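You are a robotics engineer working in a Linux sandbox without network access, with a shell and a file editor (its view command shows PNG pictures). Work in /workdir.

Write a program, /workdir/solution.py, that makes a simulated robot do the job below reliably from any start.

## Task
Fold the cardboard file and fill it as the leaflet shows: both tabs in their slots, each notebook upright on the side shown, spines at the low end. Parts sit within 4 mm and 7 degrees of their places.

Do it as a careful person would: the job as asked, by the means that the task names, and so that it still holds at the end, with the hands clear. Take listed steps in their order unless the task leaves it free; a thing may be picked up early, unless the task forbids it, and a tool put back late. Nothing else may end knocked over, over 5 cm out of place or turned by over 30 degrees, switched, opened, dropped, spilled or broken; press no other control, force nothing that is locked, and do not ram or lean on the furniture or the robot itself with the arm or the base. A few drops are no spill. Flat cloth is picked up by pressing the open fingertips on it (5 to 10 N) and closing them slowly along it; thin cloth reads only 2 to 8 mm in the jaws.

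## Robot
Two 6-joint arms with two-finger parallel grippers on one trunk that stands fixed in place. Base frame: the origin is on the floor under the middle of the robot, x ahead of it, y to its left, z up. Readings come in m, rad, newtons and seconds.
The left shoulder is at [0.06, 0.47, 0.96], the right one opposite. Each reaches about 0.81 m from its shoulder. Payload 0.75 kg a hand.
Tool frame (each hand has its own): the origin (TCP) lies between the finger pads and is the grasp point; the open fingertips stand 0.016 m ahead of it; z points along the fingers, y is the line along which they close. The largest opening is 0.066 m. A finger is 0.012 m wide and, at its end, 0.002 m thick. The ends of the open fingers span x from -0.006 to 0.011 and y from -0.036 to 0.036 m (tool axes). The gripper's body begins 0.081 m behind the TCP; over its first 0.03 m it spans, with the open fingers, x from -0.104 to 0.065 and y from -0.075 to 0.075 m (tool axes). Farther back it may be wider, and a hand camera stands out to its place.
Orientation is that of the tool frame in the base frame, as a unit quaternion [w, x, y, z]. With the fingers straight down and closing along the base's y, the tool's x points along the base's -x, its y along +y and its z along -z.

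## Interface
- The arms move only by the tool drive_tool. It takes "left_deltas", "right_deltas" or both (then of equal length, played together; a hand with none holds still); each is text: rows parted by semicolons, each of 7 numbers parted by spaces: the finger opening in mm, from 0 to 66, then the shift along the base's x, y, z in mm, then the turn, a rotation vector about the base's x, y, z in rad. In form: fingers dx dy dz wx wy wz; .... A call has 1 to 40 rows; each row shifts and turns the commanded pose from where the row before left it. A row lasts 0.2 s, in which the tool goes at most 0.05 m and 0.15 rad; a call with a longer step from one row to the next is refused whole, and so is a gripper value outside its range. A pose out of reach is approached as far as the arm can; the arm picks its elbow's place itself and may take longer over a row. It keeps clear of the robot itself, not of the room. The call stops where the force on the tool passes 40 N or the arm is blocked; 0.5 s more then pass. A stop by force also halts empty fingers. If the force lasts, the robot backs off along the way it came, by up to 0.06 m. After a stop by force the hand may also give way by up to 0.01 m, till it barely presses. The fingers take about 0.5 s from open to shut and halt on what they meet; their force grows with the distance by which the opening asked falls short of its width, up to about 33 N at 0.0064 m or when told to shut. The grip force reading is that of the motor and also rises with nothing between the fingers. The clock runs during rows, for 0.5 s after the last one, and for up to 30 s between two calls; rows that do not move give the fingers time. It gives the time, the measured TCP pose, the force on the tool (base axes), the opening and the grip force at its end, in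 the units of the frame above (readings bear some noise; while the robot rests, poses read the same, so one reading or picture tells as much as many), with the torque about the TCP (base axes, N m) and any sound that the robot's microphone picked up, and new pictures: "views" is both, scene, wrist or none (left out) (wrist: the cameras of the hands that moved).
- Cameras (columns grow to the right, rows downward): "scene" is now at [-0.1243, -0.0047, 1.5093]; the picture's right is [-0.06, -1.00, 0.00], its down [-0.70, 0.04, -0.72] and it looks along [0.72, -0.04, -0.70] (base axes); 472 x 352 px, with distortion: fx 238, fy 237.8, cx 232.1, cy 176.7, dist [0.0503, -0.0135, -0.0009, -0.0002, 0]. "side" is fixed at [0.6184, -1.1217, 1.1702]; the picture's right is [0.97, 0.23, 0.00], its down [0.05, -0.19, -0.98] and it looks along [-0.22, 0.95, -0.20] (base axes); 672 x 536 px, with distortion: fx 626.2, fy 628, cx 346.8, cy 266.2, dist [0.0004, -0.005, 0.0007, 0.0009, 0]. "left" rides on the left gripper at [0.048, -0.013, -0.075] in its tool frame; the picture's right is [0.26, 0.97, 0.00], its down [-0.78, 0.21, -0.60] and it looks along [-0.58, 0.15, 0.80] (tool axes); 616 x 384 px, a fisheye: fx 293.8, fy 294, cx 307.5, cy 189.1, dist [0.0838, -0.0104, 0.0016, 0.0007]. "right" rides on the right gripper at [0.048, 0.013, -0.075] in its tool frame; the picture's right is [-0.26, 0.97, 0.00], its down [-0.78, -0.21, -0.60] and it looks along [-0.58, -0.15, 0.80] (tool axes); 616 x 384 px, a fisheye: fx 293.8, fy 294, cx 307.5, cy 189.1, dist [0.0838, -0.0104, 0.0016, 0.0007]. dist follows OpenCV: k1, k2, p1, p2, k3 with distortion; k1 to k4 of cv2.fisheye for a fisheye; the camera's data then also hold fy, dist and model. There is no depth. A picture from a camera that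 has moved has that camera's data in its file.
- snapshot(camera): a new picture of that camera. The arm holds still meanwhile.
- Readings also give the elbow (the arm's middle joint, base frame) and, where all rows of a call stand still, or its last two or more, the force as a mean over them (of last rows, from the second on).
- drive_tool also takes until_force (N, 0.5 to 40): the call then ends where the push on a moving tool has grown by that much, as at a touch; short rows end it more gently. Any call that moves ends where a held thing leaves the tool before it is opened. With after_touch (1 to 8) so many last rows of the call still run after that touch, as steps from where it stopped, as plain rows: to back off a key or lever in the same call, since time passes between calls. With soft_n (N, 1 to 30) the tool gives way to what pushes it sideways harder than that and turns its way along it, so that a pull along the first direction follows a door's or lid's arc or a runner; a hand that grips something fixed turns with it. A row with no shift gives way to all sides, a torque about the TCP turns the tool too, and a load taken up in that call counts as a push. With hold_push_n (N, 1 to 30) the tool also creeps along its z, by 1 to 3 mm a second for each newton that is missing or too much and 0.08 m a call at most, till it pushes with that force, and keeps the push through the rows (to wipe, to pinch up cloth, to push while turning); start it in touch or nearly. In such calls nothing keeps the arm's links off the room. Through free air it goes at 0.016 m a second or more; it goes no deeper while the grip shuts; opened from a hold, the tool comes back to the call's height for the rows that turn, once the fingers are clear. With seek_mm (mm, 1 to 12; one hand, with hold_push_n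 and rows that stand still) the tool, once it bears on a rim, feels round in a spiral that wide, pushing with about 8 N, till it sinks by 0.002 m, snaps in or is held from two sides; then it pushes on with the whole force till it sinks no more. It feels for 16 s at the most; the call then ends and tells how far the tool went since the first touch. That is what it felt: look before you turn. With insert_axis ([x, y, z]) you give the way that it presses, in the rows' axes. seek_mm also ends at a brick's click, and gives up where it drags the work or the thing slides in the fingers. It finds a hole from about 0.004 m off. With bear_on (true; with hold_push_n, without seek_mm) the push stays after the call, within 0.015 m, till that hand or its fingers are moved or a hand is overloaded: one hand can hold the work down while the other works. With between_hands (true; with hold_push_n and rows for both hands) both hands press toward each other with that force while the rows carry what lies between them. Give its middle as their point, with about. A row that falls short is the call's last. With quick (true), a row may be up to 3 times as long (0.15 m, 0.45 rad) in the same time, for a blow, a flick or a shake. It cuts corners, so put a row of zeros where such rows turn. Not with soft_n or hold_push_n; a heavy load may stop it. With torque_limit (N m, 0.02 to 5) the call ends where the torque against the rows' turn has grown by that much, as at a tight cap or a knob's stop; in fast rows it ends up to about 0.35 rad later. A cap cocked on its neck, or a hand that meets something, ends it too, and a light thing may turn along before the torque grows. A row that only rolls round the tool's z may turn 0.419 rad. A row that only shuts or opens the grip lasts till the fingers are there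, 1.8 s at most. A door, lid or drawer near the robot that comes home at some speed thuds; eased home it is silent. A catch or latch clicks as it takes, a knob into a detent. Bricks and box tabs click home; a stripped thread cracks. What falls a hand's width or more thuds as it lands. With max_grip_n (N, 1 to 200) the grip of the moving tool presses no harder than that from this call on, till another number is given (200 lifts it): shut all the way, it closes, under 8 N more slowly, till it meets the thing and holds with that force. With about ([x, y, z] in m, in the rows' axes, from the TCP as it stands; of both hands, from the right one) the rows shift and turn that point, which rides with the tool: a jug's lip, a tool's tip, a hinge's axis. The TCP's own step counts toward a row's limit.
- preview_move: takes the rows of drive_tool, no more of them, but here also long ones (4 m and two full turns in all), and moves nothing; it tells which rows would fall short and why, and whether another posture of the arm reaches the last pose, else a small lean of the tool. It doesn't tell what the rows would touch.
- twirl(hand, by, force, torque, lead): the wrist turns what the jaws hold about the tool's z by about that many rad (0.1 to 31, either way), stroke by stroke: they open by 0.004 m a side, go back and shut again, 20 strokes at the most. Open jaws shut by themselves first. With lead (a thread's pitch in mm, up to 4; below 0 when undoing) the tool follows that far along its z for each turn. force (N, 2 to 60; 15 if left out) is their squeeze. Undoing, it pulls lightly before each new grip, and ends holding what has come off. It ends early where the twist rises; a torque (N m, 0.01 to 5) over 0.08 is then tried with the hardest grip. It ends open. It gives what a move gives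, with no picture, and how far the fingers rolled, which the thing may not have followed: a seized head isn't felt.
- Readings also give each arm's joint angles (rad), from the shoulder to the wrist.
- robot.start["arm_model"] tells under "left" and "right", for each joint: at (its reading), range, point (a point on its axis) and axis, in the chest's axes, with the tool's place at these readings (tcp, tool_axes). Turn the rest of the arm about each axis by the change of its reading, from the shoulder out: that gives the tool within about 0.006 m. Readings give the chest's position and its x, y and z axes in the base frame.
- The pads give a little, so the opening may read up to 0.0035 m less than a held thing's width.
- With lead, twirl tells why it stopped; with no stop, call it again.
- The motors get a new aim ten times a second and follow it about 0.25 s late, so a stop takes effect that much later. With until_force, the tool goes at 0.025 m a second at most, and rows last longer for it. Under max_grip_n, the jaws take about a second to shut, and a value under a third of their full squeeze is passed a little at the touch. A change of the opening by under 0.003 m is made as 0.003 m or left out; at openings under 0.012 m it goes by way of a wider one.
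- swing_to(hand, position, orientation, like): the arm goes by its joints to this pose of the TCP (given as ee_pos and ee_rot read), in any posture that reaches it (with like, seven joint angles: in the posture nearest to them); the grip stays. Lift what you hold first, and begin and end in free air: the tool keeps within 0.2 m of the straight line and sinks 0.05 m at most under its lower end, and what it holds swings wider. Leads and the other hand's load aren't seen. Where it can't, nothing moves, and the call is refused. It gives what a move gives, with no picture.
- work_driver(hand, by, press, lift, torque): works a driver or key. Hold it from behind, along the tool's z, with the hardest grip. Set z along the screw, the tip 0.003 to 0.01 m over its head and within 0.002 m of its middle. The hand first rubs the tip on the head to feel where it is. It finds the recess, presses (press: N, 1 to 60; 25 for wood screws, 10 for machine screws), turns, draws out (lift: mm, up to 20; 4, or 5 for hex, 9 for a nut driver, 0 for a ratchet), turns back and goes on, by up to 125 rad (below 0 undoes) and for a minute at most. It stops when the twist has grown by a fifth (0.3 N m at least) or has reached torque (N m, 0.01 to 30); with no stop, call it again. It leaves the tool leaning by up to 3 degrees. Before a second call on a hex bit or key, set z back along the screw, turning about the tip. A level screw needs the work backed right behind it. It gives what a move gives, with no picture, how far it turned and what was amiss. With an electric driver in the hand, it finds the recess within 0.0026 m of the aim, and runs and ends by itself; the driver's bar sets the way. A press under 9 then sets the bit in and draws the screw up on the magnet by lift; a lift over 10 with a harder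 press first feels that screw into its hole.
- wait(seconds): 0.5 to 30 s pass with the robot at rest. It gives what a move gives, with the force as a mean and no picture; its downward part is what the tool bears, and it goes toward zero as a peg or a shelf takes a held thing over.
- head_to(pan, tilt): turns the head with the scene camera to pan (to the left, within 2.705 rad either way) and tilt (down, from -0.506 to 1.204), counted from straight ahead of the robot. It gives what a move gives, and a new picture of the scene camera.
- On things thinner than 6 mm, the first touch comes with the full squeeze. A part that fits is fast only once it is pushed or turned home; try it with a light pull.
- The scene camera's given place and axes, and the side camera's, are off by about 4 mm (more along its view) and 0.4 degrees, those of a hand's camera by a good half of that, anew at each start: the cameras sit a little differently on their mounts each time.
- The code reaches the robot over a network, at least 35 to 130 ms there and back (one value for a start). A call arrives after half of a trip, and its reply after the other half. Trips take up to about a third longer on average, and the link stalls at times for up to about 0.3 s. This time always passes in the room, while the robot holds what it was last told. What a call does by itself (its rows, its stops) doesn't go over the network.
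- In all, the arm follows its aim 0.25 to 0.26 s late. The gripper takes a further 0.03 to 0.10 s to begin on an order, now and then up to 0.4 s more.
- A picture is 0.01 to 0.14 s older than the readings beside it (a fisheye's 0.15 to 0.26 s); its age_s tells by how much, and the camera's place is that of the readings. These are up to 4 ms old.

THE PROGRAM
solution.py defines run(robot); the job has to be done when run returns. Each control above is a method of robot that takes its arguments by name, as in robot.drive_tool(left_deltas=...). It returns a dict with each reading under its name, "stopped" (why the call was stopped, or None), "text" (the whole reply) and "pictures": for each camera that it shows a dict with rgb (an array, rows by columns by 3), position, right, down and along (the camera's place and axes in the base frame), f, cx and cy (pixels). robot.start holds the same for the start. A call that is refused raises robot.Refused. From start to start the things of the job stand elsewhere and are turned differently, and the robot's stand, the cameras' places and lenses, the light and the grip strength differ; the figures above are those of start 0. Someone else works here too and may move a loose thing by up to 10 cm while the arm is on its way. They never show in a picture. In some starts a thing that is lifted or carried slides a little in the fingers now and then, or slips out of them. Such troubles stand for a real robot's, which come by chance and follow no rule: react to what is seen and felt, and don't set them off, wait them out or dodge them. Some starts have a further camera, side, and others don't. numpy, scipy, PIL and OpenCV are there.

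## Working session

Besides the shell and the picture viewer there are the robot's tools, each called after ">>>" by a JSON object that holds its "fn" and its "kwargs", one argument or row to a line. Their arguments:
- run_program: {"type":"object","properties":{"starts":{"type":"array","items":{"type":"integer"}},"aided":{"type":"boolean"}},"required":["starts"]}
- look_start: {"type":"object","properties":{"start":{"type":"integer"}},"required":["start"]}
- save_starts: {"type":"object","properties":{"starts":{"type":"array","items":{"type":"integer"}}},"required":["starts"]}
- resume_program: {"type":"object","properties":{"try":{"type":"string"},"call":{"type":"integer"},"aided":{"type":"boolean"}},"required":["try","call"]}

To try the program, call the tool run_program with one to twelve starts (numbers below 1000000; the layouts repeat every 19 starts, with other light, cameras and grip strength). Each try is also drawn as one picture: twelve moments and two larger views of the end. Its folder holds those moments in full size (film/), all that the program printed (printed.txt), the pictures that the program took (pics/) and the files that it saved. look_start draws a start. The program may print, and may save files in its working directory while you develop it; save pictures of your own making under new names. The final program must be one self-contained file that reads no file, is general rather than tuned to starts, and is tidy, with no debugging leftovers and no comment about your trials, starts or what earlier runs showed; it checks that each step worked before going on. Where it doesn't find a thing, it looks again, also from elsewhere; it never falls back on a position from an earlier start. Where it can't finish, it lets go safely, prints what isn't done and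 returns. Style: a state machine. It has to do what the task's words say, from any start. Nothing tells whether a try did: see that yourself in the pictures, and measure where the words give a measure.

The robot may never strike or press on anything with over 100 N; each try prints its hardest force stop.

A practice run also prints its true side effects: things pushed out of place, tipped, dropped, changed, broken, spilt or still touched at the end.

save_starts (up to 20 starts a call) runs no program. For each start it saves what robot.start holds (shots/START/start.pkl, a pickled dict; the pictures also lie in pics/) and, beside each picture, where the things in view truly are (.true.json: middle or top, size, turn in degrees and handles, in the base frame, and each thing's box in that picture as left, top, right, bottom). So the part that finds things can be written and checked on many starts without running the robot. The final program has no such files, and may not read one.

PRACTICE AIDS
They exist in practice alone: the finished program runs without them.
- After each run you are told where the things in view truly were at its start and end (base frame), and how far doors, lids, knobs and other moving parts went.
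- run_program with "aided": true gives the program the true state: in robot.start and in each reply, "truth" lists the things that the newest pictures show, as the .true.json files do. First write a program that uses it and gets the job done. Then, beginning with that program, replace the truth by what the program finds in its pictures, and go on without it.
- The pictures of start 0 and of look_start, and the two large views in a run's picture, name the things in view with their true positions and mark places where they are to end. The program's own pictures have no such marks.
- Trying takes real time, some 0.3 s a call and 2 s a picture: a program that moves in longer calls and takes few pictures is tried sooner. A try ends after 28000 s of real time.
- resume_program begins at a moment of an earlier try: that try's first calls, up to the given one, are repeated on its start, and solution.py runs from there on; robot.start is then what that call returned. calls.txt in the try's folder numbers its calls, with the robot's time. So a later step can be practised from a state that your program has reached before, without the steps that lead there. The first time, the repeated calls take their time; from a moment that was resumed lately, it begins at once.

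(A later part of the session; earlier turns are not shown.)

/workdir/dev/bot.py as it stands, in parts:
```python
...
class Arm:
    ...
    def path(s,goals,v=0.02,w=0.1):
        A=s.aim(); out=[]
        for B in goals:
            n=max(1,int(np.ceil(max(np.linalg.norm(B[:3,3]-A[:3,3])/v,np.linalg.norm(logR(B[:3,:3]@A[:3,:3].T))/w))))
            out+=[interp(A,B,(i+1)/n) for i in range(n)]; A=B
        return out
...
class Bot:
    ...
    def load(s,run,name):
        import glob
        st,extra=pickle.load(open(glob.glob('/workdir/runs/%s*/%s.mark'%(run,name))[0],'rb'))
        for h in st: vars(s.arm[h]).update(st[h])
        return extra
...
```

>>> {"fn": "run_program", "kwargs": {
  "starts": [0,2,5,9,15,16],
  "aided": true
}}

```text
start 0: the program ran to its end; ended at 115 s after 101 calls; force stops 0; side effects: none; picture: runs/068_start0/film.png
truly, at the start (base frame, m): cardboard file middle [0.372, 0.171, 0.741], turned -71.0 degrees; orange notebook middle [0.638, -0.188, 0.842], turned 75.0 degrees; green notebook middle [0.708, -0.207, 0.855], turned 75.0 degrees; cardboard file first side middle [0.298, 0.133, 0.741], turned to -0.0 degrees (shut 90.0, open 0.0); cardboard file first side tall ear middle [0.322, 0.04, 0.741], turned to 0.0 degrees (shut 90.0, open 0.0); cardboard file tall outer wall middle [0.423, 0.022, 0.741], turned to 0.0 degrees (shut 90.0, open 0.0); cardboard file first side low ear middle [0.281, 0.253, 0.741], turned to 0.0 degrees (shut 90.0, open 0.0); cardboard file second side middle [0.452, 0.187, 0.741], turned to -0.0 degrees (shut 90.0, open 0.0); cardboard file second side tall ear middle [0.492, 0.099, 0.741], turned to 0.0 degrees (shut 90.0, open 0.0); cardboard file low outer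 wall middle [0.33, 0.291, 0.741], turned to 0.0 degrees (shut 90.0, open 0.0); cardboard file second side low ear middle [0.392, 0.291, 0.741], turned to 0.0 degrees (shut 90.0, open 0.0); cardboard file tall wall top middle [0.444, -0.039, 0.741], turned to -0.0 degrees (shut 90.0, open 0.0); cardboard file low wall top middle [0.32, 0.321, 0.741], turned to -0.0 degrees (shut 90.0, open 0.0); cardboard file low inner wall middle [0.309, 0.351, 0.741], turned to -0.0 degrees (shut 90.0, open 0.0); cardboard file tall inner wall middle [0.465, -0.098, 0.741], turned to -0.0 degrees (shut 90.0, open 0.0); file leaflet middle [0.635, 0.355, 0.873], turned -46.0 degrees
truly, at the end (base frame, m): cardboard file middle [0.372, 0.171, 0.741], turned -71.0 degrees; orange notebook middle [0.638, -0.188, 0.842], turned 75.0 degrees; green notebook middle [0.708, -0.207, 0.855], turned 75.0 degrees
truly, parts that move: cardboard file first side turns from 90 (shut) to 0 (open) degrees: -0 at the start, -0 to -0 on the way, -0 at the end; cardboard file first side tall ear turns from 90 (shut) to 0 (open) degrees: 0 at the start, 0 to 0 on the way, 0 at the end; cardboard file tall outer wall turns from 90 (shut) to 0 (open) degrees: 0 at the start, 0 to 0 on the way, 0 at the end; cardboard file first side low ear turns from 90 (shut) to 0 (open) degrees: 0 at the start, 0 to 0 on the way, 0 at the end; cardboard file second side turns from 90 (shut) to 0 (open) degrees: -0 at the start, -0 to -0 on the way, -0 at the end; cardboard file second side tall ear turns from 90 (shut) to 0 (open) degrees: 0 at the start, 0 to 0 on the way, 0 at the end; cardboard file low outer wall turns from 90 (shut) to 0 (open) degrees: 0 at the start, 0 to 0 on the way, 0 at the end;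 cardboard file second side low ear turns from 90 (shut) to 0 (open) degrees: 0 at the start, 0 to 0 on the way, 0 at the end

start 2: the program ran to its end; ended at 132 s after 101 calls; force stops 0; side effects: none; picture: runs/068_start2/film.png
truly, at the start (base frame, m): cardboard file middle [0.435, 0.309, 0.741], turned -102.0 degrees; orange notebook middle [0.467, -0.107, 0.842], turned 20.0 degrees; green notebook middle [0.492, -0.174, 0.855], turned 20.0 degrees; blue plug middle [0.482, -0.579, 0.746], turned 0.0 degrees; cardboard file first side tall ear middle [0.325, 0.223, 0.741], turned to 0.0 degrees (shut 90.0, open 0.0); cardboard file first side middle [0.353, 0.315, 0.741], turned to -0.0 degrees (shut 90.0, open 0.0); cardboard file tall outer wall middle [0.402, 0.155, 0.741], turned to 0.0 degrees (shut 90.0, open 0.0); cardboard file tall wall top middle [0.389, 0.092, 0.741], turned to -0.0 degrees (shut 90.0, open 0.0); green plug middle [0.58, -0.577, 0.746], turned 0.0 degrees; cardboard file second side tall ear middle [0.501, 0.186, 0.741], turned to 0.0 degrees (shut 90.0, open 0.0); cardboard file second side middle [0.512, 0.281, 0.741], turned to -0.0 degrees (shut 90.0, open 0.0); cardboard file first side low ear middle [0.4, 0.426, 0.741], turned to 0.0 degrees (shut 90.0, open 0.0); cardboard file tall inner wall middle [0.376, 0.031, 0.741], turned to -0.0 degrees (shut 90.0, open 0.0); cardboard file low outer wall middle [0.461, 0.433, 0.741], turned to 0.0 degrees (shut 90.0, open 0.0); green plug middle [0.632, -0.585, 0.746], turned 0.0 degrees; cardboard file second side low ear middle [0.514, 0.402, 0.741], turned to 0.0 degrees (shut 90.0, open 0.0)
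truly, at the end (base frame, m): cardboard file middle [0.435, 0.309, 0.741], turned -102.0 degrees; orange notebook middle [0.467, -0.107, 0.842], turned 20.0 degrees; green notebook middle [0.492, -0.174, 0.855], turned 20.0 degrees
truly, parts that move: cardboard file first side tall ear turns from 90 (shut) to 0 (open) degrees: 0 at the start, 0 to 0 on the way, 0 at the end; cardboard file first side turns from 90 (shut) to 0 (open) degrees: -0 at the start, -0 to -0 on the way, -0 at the end; cardboard file tall outer wall turns from 90 (shut) to 0 (open) degrees: 0 at the start, 0 to 0 on the way, 0 at the end; cardboard file tall wall top turns from 90 (shut) to 0 (open) degrees: -0 at the start, -0 to -0 on the way, -0 at the end; cardboard file second side tall ear turns from 90 (shut) to 0 (open) degrees: 0 at the start, 0 to 0 on the way, 0 at the end; cardboard file second side turns from 90 (shut) to 0 (open) degrees: -0 at the start, -0 to -0 on the way, -0 at the end; cardboard file first side low ear turns from 90 (shut) to 0 (open) degrees: 0 at the start, 0 to 0 on the way, 0 at the end; cardboard file tall inner wall turns from 90 (shut) to 0 (open) degrees: -0 at the start, -0 to -0 on the way, -0 at the end

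start 5: the program crashed; ended at 0 s after 0 calls; force stops 0; side effects: none; picture: runs/068_start5/film.png
truly, at the start (base frame, m): cardboard file middle [0.419, 0.108, 0.741], turned -96.0 degrees; orange notebook middle [0.377, -0.295, 0.842], turned -5.0 degrees; green notebook middle [0.371, -0.367, 0.855], turned -5.0 degrees; cardboard file first side middle [0.337, 0.104, 0.741], turned to -0.0 degrees (shut 90.0, open 0.0); cardboard file first side tall ear middle [0.319, 0.01, 0.741], turned to 0.0 degrees (shut 90.0, open 0.0); cardboard file tall outer wall middle [0.403, -0.049, 0.741], turned to 0.0 degrees (shut 90.0, open 0.0); notebook rack middle [0.374, -0.331, 0.775], turned -95.0 degrees; cardboard file second side middle [0.499, 0.088, 0.741], turned to -0.0 degrees (shut 90.0, open 0.0); cardboard file first side low ear middle [0.372, 0.22, 0.741], turned to 0.0 degrees (shut 90.0, open 0.0); cardboard file second side tall ear middle [0.498, -0.008, 0.741], turned to 0.0 degrees (shut 90.0, open 0.0); cardboard file tall wall top middle [0.397, -0.113, 0.741], turned to -0.0 degrees (shut 90.0, open 0.0); cardboard file low outer wall middle [0.432, 0.234, 0.741], turned to 0.0 degrees (shut 90.0, open 0.0); cardboard file tall inner wall middle [0.391, -0.175, 0.741], turned to -0.0 degrees (shut 90.0, open 0.0); cardboard file second side low ear middle [0.488, 0.209, 0.741], turned to 0.0 degrees (shut 90.0, open 0.0); cardboard file low wall top middle [0.435, 0.266, 0.741], turned to -0.0 degrees (shut 90.0, open 0.0); cardboard file low inner wall middle [0.438, 0.297, 0.741], turned to -0.0 degrees (shut 90.0, open 0.0)
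truly, at the end (base frame, m): cardboard file middle [0.419, 0.108, 0.741], turned -96.0 degrees; orange notebook middle [0.377, -0.295, 0.842], turned -5.0 degrees; green notebook middle [0.371, -0.367, 0.855], turned -5.0 degrees; cardboard file first side middle [0.337, 0.104, 0.741], turned to -0.0 degrees (shut 90.0, open 0.0); cardboard file first side tall ear middle [0.319, 0.01, 0.741], turned to 0.0 degrees (shut 90.0, open 0.0); cardboard file tall outer wall middle [0.403, -0.049, 0.741], turned to 0.0 degrees (shut 90.0, open 0.0); notebook rack middle [0.374, -0.331, 0.775], turned -95.0 degrees; cardboard file second side middle [0.499, 0.088, 0.741], turned to -0.0 degrees (shut 90.0, open 0.0); cardboard file first side low ear middle [0.372, 0.22, 0.741], turned to 0.0 degrees (shut 90.0, open 0.0); cardboard file second side tall ear middle [0.498, -0.008, 0.741], turned to 0.0 degrees (shut 90.0, open 0.0); cardboard file tall wall top middle [0.397, -0.113, 0.741], turned to -0.0 degrees (shut 90.0, open 0.0); cardboard file low outer wall middle [0.432, 0.234, 0.741], turned to 0.0 degrees (shut 90.0, open 0.0); cardboard file tall inner wall middle [0.391, -0.175, 0.741], turned to -0.0 degrees (shut 90.0, open 0.0); cardboard file second side low ear middle [0.488, 0.209, 0.741], turned to 0.0 degrees (shut 90.0, open 0.0); cardboard file low wall top middle [0.435, 0.266, 0.741], turned to -0.0 degrees (shut 90.0, open 0.0); cardboard file low inner wall middle [0.438, 0.297, 0.741], turned to -0.0 degrees (shut 90.0, open 0.0)
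truly, parts that move: cardboard file first side turns from 90 (shut) to 0 (open) degrees: -0 at the start, -0 to -0 on the way, -0 at the end; cardboard file first side tall ear turns from 90 (shut) to 0 (open) degrees: 0 at the start, 0 to 0 on the way, 0 at the end; cardboard file tall outer wall turns from 90 (shut) to 0 (open) degrees: 0 at the start, 0 to 0 on the way, 0 at the end; cardboard file second side turns from 90 (shut) to 0 (open) degrees: -0 at the start, -0 to -0 on the way, -0 at the end; cardboard file first side low ear turns from 90 (shut) to 0 (open) degrees: 0 at the start, 0 to 0 on the way, 0 at the end; cardboard file second side tall ear turns from 90 (shut) to 0 (open) degrees: 0 at the start, 0 to 0 on the way, 0 at the end; cardboard file tall wall top turns from 90 (shut) to 0 (open) degrees: -0 at the start, -0 to -0 on the way, -0 at the end; cardboard file low outer wall turns from 90 (shut) to 0 (open) degrees: 0 at the start, 0 to 0 on the way, 0 at the end
Traceback (most recent call last):
  File "solution.py", line 6, in run
    for A in (b.L,b.R): A.move(up(A.aim(),max(10,1100-1000*A.aim()[2,3]))); park(A)
                        ~~~~~~^^^^^^^^^^^^^^^^^^^^^^^^^^^^^^^^^^^^^^^^^^^^
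  File "/workdir/dev/bot.py", line 46, in move
    r=s.b.play({s.h:s.rows(path[i:i+40],op[i:i+40])},**kw)
                    ~~~~~~^^^^^^^^^^^^^^^^^^^^^^^^^
  File "/workdir/dev/bot.py", line 31, in rows
    if q is None: raise RuntimeError('no ik %s %s'%(s.h,M[:3,3]))
                  ^^^^^^^^^^^^^^^^^^^^^^^^^^^^^^^^^^^^^^^^^^^^^^^
RuntimeError: no ik left [0.35 0.06 1.1 ]

start 9: the program crashed; ended at 0 s after 1 calls; force stops 0; side effects: none; picture: runs/068_start9/film.png
truly, at the start (base frame, m): cardboard file middle [0.349, 0.27, 0.741], turned -73.0 degrees; orange notebook middle [0.61, -0.061, 0.842], turned 23.0 degrees; green notebook middle [0.638, -0.128, 0.855], turned 23.0 degrees; cardboard file second side middle [0.43, 0.283, 0.741], turned to -0.0 degrees (shut 90.0, open 0.0); cardboard file second side tall ear middle [0.466, 0.194, 0.741], turned to 0.0 degrees (shut 90.0, open 0.0); cardboard file first side middle [0.274, 0.235, 0.741], turned to -0.0 degrees (shut 90.0, open 0.0); cardboard file tall outer wall middle [0.395, 0.119, 0.741], turned to 0.0 degrees (shut 90.0, open 0.0); cardboard file first side tall ear middle [0.294, 0.141, 0.741], turned to 0.0 degrees (shut 90.0, open 0.0); cardboard file second side low ear middle [0.373, 0.39, 0.741], turned to 0.0 degrees (shut 90.0, open 0.0); cardboard file low outer wall middle [0.312, 0.391, 0.741], turned to 0.0 degrees (shut 90.0, open 0.0); cardboard file first side low ear middle [0.261, 0.356, 0.741], turned to 0.0 degrees (shut 90.0, open 0.0); cardboard file low wall top middle [0.302, 0.422, 0.741], turned to -0.0 degrees (shut 90.0, open 0.0); cardboard file tall wall top middle [0.414, 0.058, 0.741], turned to -0.0 degrees (shut 90.0, open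 0.0); file leaflet middle [0.636, 0.4, 0.873], turned -46.0 degrees; cardboard file low inner wall middle [0.293, 0.452, 0.741], turned to -0.0 degrees (shut 90.0, open 0.0); cardboard file tall inner wall middle [0.432, -0.002, 0.741], turned to -0.0 degrees (shut 90.0, open 0.0)
truly, at the end (base frame, m): cardboard file middle [0.349, 0.27, 0.741], turned -73.0 degrees; orange notebook middle [0.61, -0.061, 0.842], turned 23.0 degrees; green notebook middle [0.638, -0.128, 0.855], turned 23.0 degrees; cardboard file second side middle [0.43, 0.283, 0.741], turned to -0.0 degrees (shut 90.0, open 0.0); cardboard file second side tall ear middle [0.466, 0.194, 0.741], turned to 0.0 degrees (shut 90.0, open 0.0); cardboard file first side middle [0.274, 0.235, 0.741], turned to -0.0 degrees (shut 90.0, open 0.0); cardboard file tall outer wall middle [0.395, 0.119, 0.741], turned to 0.0 degrees (shut 90.0, open 0.0); cardboard file first side tall ear middle [0.294, 0.141, 0.741], turned to 0.0 degrees (shut 90.0, open 0.0); cardboard file second side low ear middle [0.373, 0.39, 0.741], turned to 0.0 degrees (shut 90.0, open 0.0); cardboard file low outer wall middle [0.312, 0.391, 0.741], turned to 0.0 degrees (shut 90.0, open 0.0); cardboard file first side low ear middle [0.261, 0.356, 0.741], turned to 0.0 degrees (shut 90.0, open 0.0); cardboard file low wall top middle [0.302, 0.422, 0.741], turned to -0.0 degrees (shut 90.0, open 0.0); cardboard file tall wall top middle [0.414, 0.058, 0.741], turned to -0.0 degrees (shut 90.0, open 0.0); file leaflet middle [0.636, 0.4, 0.873], turned -46.0 degrees; cardboard file low inner wall middle [0.293, 0.452, 0.741], turned to -0.0 degrees (shut 90.0, open 0.0); cardboard file tall inner wall middle [0.432, -0.002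, 0.741], turned to -0.0 degrees (shut 90.0, open 0.0)
truly, parts that move: cardboard file second side turns from 90 (shut) to 0 (open) degrees: -0 at the start, -0 to -0 on the way, -0 at the end; cardboard file second side tall ear turns from 90 (shut) to 0 (open) degrees: 0 at the start, 0 to 0 on the way, 0 at the end; cardboard file first side turns from 90 (shut) to 0 (open) degrees: -0 at the start, -0 to -0 on the way, -0 at the end; cardboard file tall outer wall turns from 90 (shut) to 0 (open) degrees: 0 at the start, 0 to 0 on the way, 0 at the end; cardboard file first side tall ear turns from 90 (shut) to 0 (open) degrees: 0 at the start, 0 to 0 on the way, 0 at the end; cardboard file second side low ear turns from 90 (shut) to 0 (open) degrees: 0 at the start, 0 to 0 on the way, 0 at the end; cardboard file low outer wall turns from 90 (shut) to 0 (open) degrees: 0 at the start, 0 to 0 on the way, 0 at the end; cardboard file first side low ear turns from 90 (shut) to 0 (open) degrees: 0 at the start, 0 to 0 on the way, 0 at the end
Traceback (most recent call last):
  File "solution.py", line 6, in run
    for A in (b.L,b.R): A.move(up(A.aim(),max(10,1100-1000*A.aim()[2,3]))); park(A)
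                        ~~~~~~^^^^^^^^^^^^^^^^^^^^^^^^^^^^^^^^^^^^^^^^^^^^
  File "/workdir/dev/bot.py", line 46, in move
    r=s.b.play({s.h:s.rows(path[i:i+40],op[i:i+40])},**kw)
  File "/workdir/dev/bot.py", line 85, in play
    s.last=s.r.drive_tool(**txt,**kw); s.n+=1
           ~~~~~~~~~~~~~~^^^^^^^^^^^^
Refused: 66.1 is not a number from 0 to 66

start 15: the program ran to its end; ended at 117 s after 101 calls; force stops 0; side effects: none; picture: runs/068_start15/film.png
truly, at the start (base frame, m): cardboard file middle [0.36, 0.37, 0.741], turned -85.0 degrees; orange notebook middle [0.398, -0.095, 0.842], turned 6.0 degrees; green notebook middle [0.405, -0.166, 0.855], turned 6.0 degrees; blue plug middle [0.432, -0.529, 0.746], turned 0.0 degrees; cardboard file second side middle [0.443, 0.366, 0.741], turned to -0.0 degrees (shut 90.0, open 0.0); cardboard file second side low ear middle [0.409, 0.482, 0.741], turned to 0.0 degrees (shut 90.0, open 0.0); cardboard file low outer wall middle [0.349, 0.496, 0.741], turned to 0.0 degrees (shut 90.0, open 0.0); green plug middle [0.53, -0.527, 0.746], turned 0.0 degrees; cardboard file first side low ear middle [0.292, 0.472, 0.741], turned to 0.0 degrees (shut 90.0, open 0.0); cardboard file low wall top middle [0.346, 0.528, 0.741], turned to -0.0 degrees (shut 90.0, open 0.0); cardboard file first side middle [0.28, 0.351, 0.741], turned to -0.0 degrees (shut 90.0, open 0.0); cardboard file second side tall ear middle [0.46, 0.272, 0.741], turned to 0.0 degrees (shut 90.0, open 0.0); cardboard file low inner wall middle [0.343, 0.56, 0.741], turned to -0.0 degrees (shut 90.0, open 0.0); green plug middle [0.582, -0.535, 0.746], turned 0.0 degrees; file leaflet middle [0.653, 0.28, 0.873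], turned -97.0 degrees; cardboard file first side tall ear middle [0.281, 0.255, 0.741], turned to 0.0 degrees (shut 90.0, open 0.0)
truly, at the end (base frame, m): cardboard file middle [0.36, 0.37, 0.741], turned -85.0 degrees; orange notebook middle [0.398, -0.095, 0.842], turned 6.0 degrees; green notebook middle [0.405, -0.166, 0.855], turned 6.0 degrees; blue plug middle [0.432, -0.529, 0.746], turned 0.0 degrees
truly, parts that move: cardboard file second side turns from 90 (shut) to 0 (open) degrees: -0 at the start, -0 to -0 on the way, -0 at the end; cardboard file second side low ear turns from 90 (shut) to 0 (open) degrees: 0 at the start, 0 to 0 on the way, 0 at the end; cardboard file low outer wall turns from 90 (shut) to 0 (open) degrees: 0 at the start, 0 to 0 on the way, 0 at the end; cardboard file first side low ear turns from 90 (shut) to 0 (open) degrees: 0 at the start, 0 to 0 on the way, 0 at the end; cardboard file low wall top turns from 90 (shut) to 0 (open) degrees: -0 at the start, -0 to -0 on the way, -0 at the end; cardboard file first side turns from 90 (shut) to 0 (open) degrees: -0 at the start, -0 to -0 on the way, -0 at the end; cardboard file second side tall ear turns from 90 (shut) to 0 (open) degrees: 0 at the start, 0 to 0 on the way, 0 at the end; cardboard file low inner wall turns from 90 (shut) to 0 (open) degrees: -0 at the start, -0 to -0 on the way, -0 at the end

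start 16: the program ran to its end; ended at 125 s after 101 calls; force stops 0; side effects: none; picture: runs/068_start16/film.png
truly, at the start (base frame, m): cardboard file middle [0.359, 0.267, 0.741], turned -39.0 degrees; orange notebook middle [0.581, -0.05, 0.842], turned 62.0 degrees; green notebook middle [0.645, -0.084, 0.855], turned 62.0 degrees; cardboard file first side middle [0.317, 0.196, 0.741], turned to -0.0 degrees (shut 90.0, open 0.0); cardboard file first side low ear middle [0.239, 0.288, 0.741], turned to 0.0 degrees (shut 90.0, open 0.0); cardboard file low outer wall middle [0.26, 0.346, 0.741], turned to 0.0 degrees (shut 90.0, open 0.0); cardboard file second side middle [0.419, 0.323, 0.741], turned to -0.0 degrees (shut 90.0, open 0.0); cardboard file second side low ear middle [0.312, 0.38, 0.741], turned to 0.0 degrees (shut 90.0, open 0.0); cardboard file low wall top middle [0.235, 0.366, 0.741], turned to -0.0 degrees (shut 90.0, open 0.0); cardboard file first side tall ear middle [0.386, 0.129, 0.741], turned to 0.0 degrees (shut 90.0, open 0.0); cardboard file low inner wall middle [0.21, 0.386, 0.741], turned to -0.0 degrees (shut 90.0, open 0.0); cardboard file second side tall ear middle [0.499, 0.269, 0.741], turned to 0.0 degrees (shut 90.0, open 0.0); cardboard file tall outer wall middle [0.482, 0.168, 0.741], turned to 0.0 degrees (shut 90.0, open 0.0); file leaflet middle [0.601, 0.394, 0.873], turned -40.0 degrees; cardboard file tall wall top middle [0.532, 0.128, 0.741], turned to -0.0 degrees (shut 90.0, open 0.0); cardboard file tall inner wall middle [0.58, 0.089, 0.741], turned to -0.0 degrees (shut 90.0, open 0.0)
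truly, at the end (base frame, m): cardboard file middle [0.359, 0.267, 0.741], turned -39.0 degrees; orange notebook middle [0.581, -0.05, 0.842], turned 62.0 degrees; green notebook middle [0.645, -0.084, 0.855], turned 62.0 degrees; file leaflet middle [0.601, 0.394, 0.873], turned -40.0 degrees
truly, parts that move: cardboard file first side turns from 90 (shut) to 0 (open) degrees: -0 at the start, -0 to -0 on the way, -0 at the end; cardboard file first side low ear turns from 90 (shut) to 0 (open) degrees: 0 at the start, 0 to 0 on the way, 0 at the end; cardboard file low outer wall turns from 90 (shut) to 0 (open) degrees: 0 at the start, 0 to 0 on the way, 0 at the end; cardboard file second side turns from 90 (shut) to 0 (open) degrees: -0 at the start, -0 to -0 on the way, -0 at the end; cardboard file second side low ear turns from 90 (shut) to 0 (open) degrees: 0 at the start, 0 to 0 on the way, 0 at the end; cardboard file low wall top turns from 90 (shut) to 0 (open) degrees: -0 at the start, -0 to -0 on the way, -0 at the end; cardboard file first side tall ear turns from 90 (shut) to 0 (open) degrees: 0 at the start, 0 to 0 on the way, 0 at the end; cardboard file low inner wall turns from 90 (shut) to 0 (open) degrees: -0 at the start, -0 to -0 on the way, -0 at the end
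```

```bash
cd /workdir; for d in $(ls -d runs/* | tail -6); do echo $d; cat $d/out.txt; tail -3 $d/printed.txt; done
```

```text
runs/068_start0
left 1257
right 464
books 243
runs/068_start15
left 1430
right 129
books 840
runs/068_start16
left 1379
right 191
books 189
runs/068_start2
left 1316
right 193
books 630
runs/068_start5
    if q is None: raise RuntimeError('no ik %s %s'%(s.h,M[:3,3]))
                  ^^^^^^^^^^^^^^^^^^^^^^^^^^^^^^^^^^^^^^^^^^^^^^^
RuntimeError: no ik left [0.35 0.06 1.1 ]
runs/068_start9
Refused: 66.1 is not a number from 0 to 66
```

```bash
cd /workdir; sed -i 's/s.open=b.last\[h+._opening.\]\*1000/s.open=min(66,b.last[h+"_opening"]*1000)/' dev/bot.py; python3 - <<'E'
import sys; sys.path.insert(0,'/workdir/dev')
from geo import *
rows=[]
for s in (0,2,15,16):
    D=pickle.load(open(f'runs/068_start{s}/survey.pkl','rb')); V=D['views']
    ims=[D['scene']['pictures']['scene']['rgb']]+[V[i][4]['rgb'] for i in (2,7,12,16)]
    rows.append(np.hstack([cv2.resize(i,(400,260),interpolation=cv2.INTER_AREA) for i in ims])[...,::-1])
cv2.imwrite('dev/a.png',np.vstack(rows))
E
```

```text
(no output)
```

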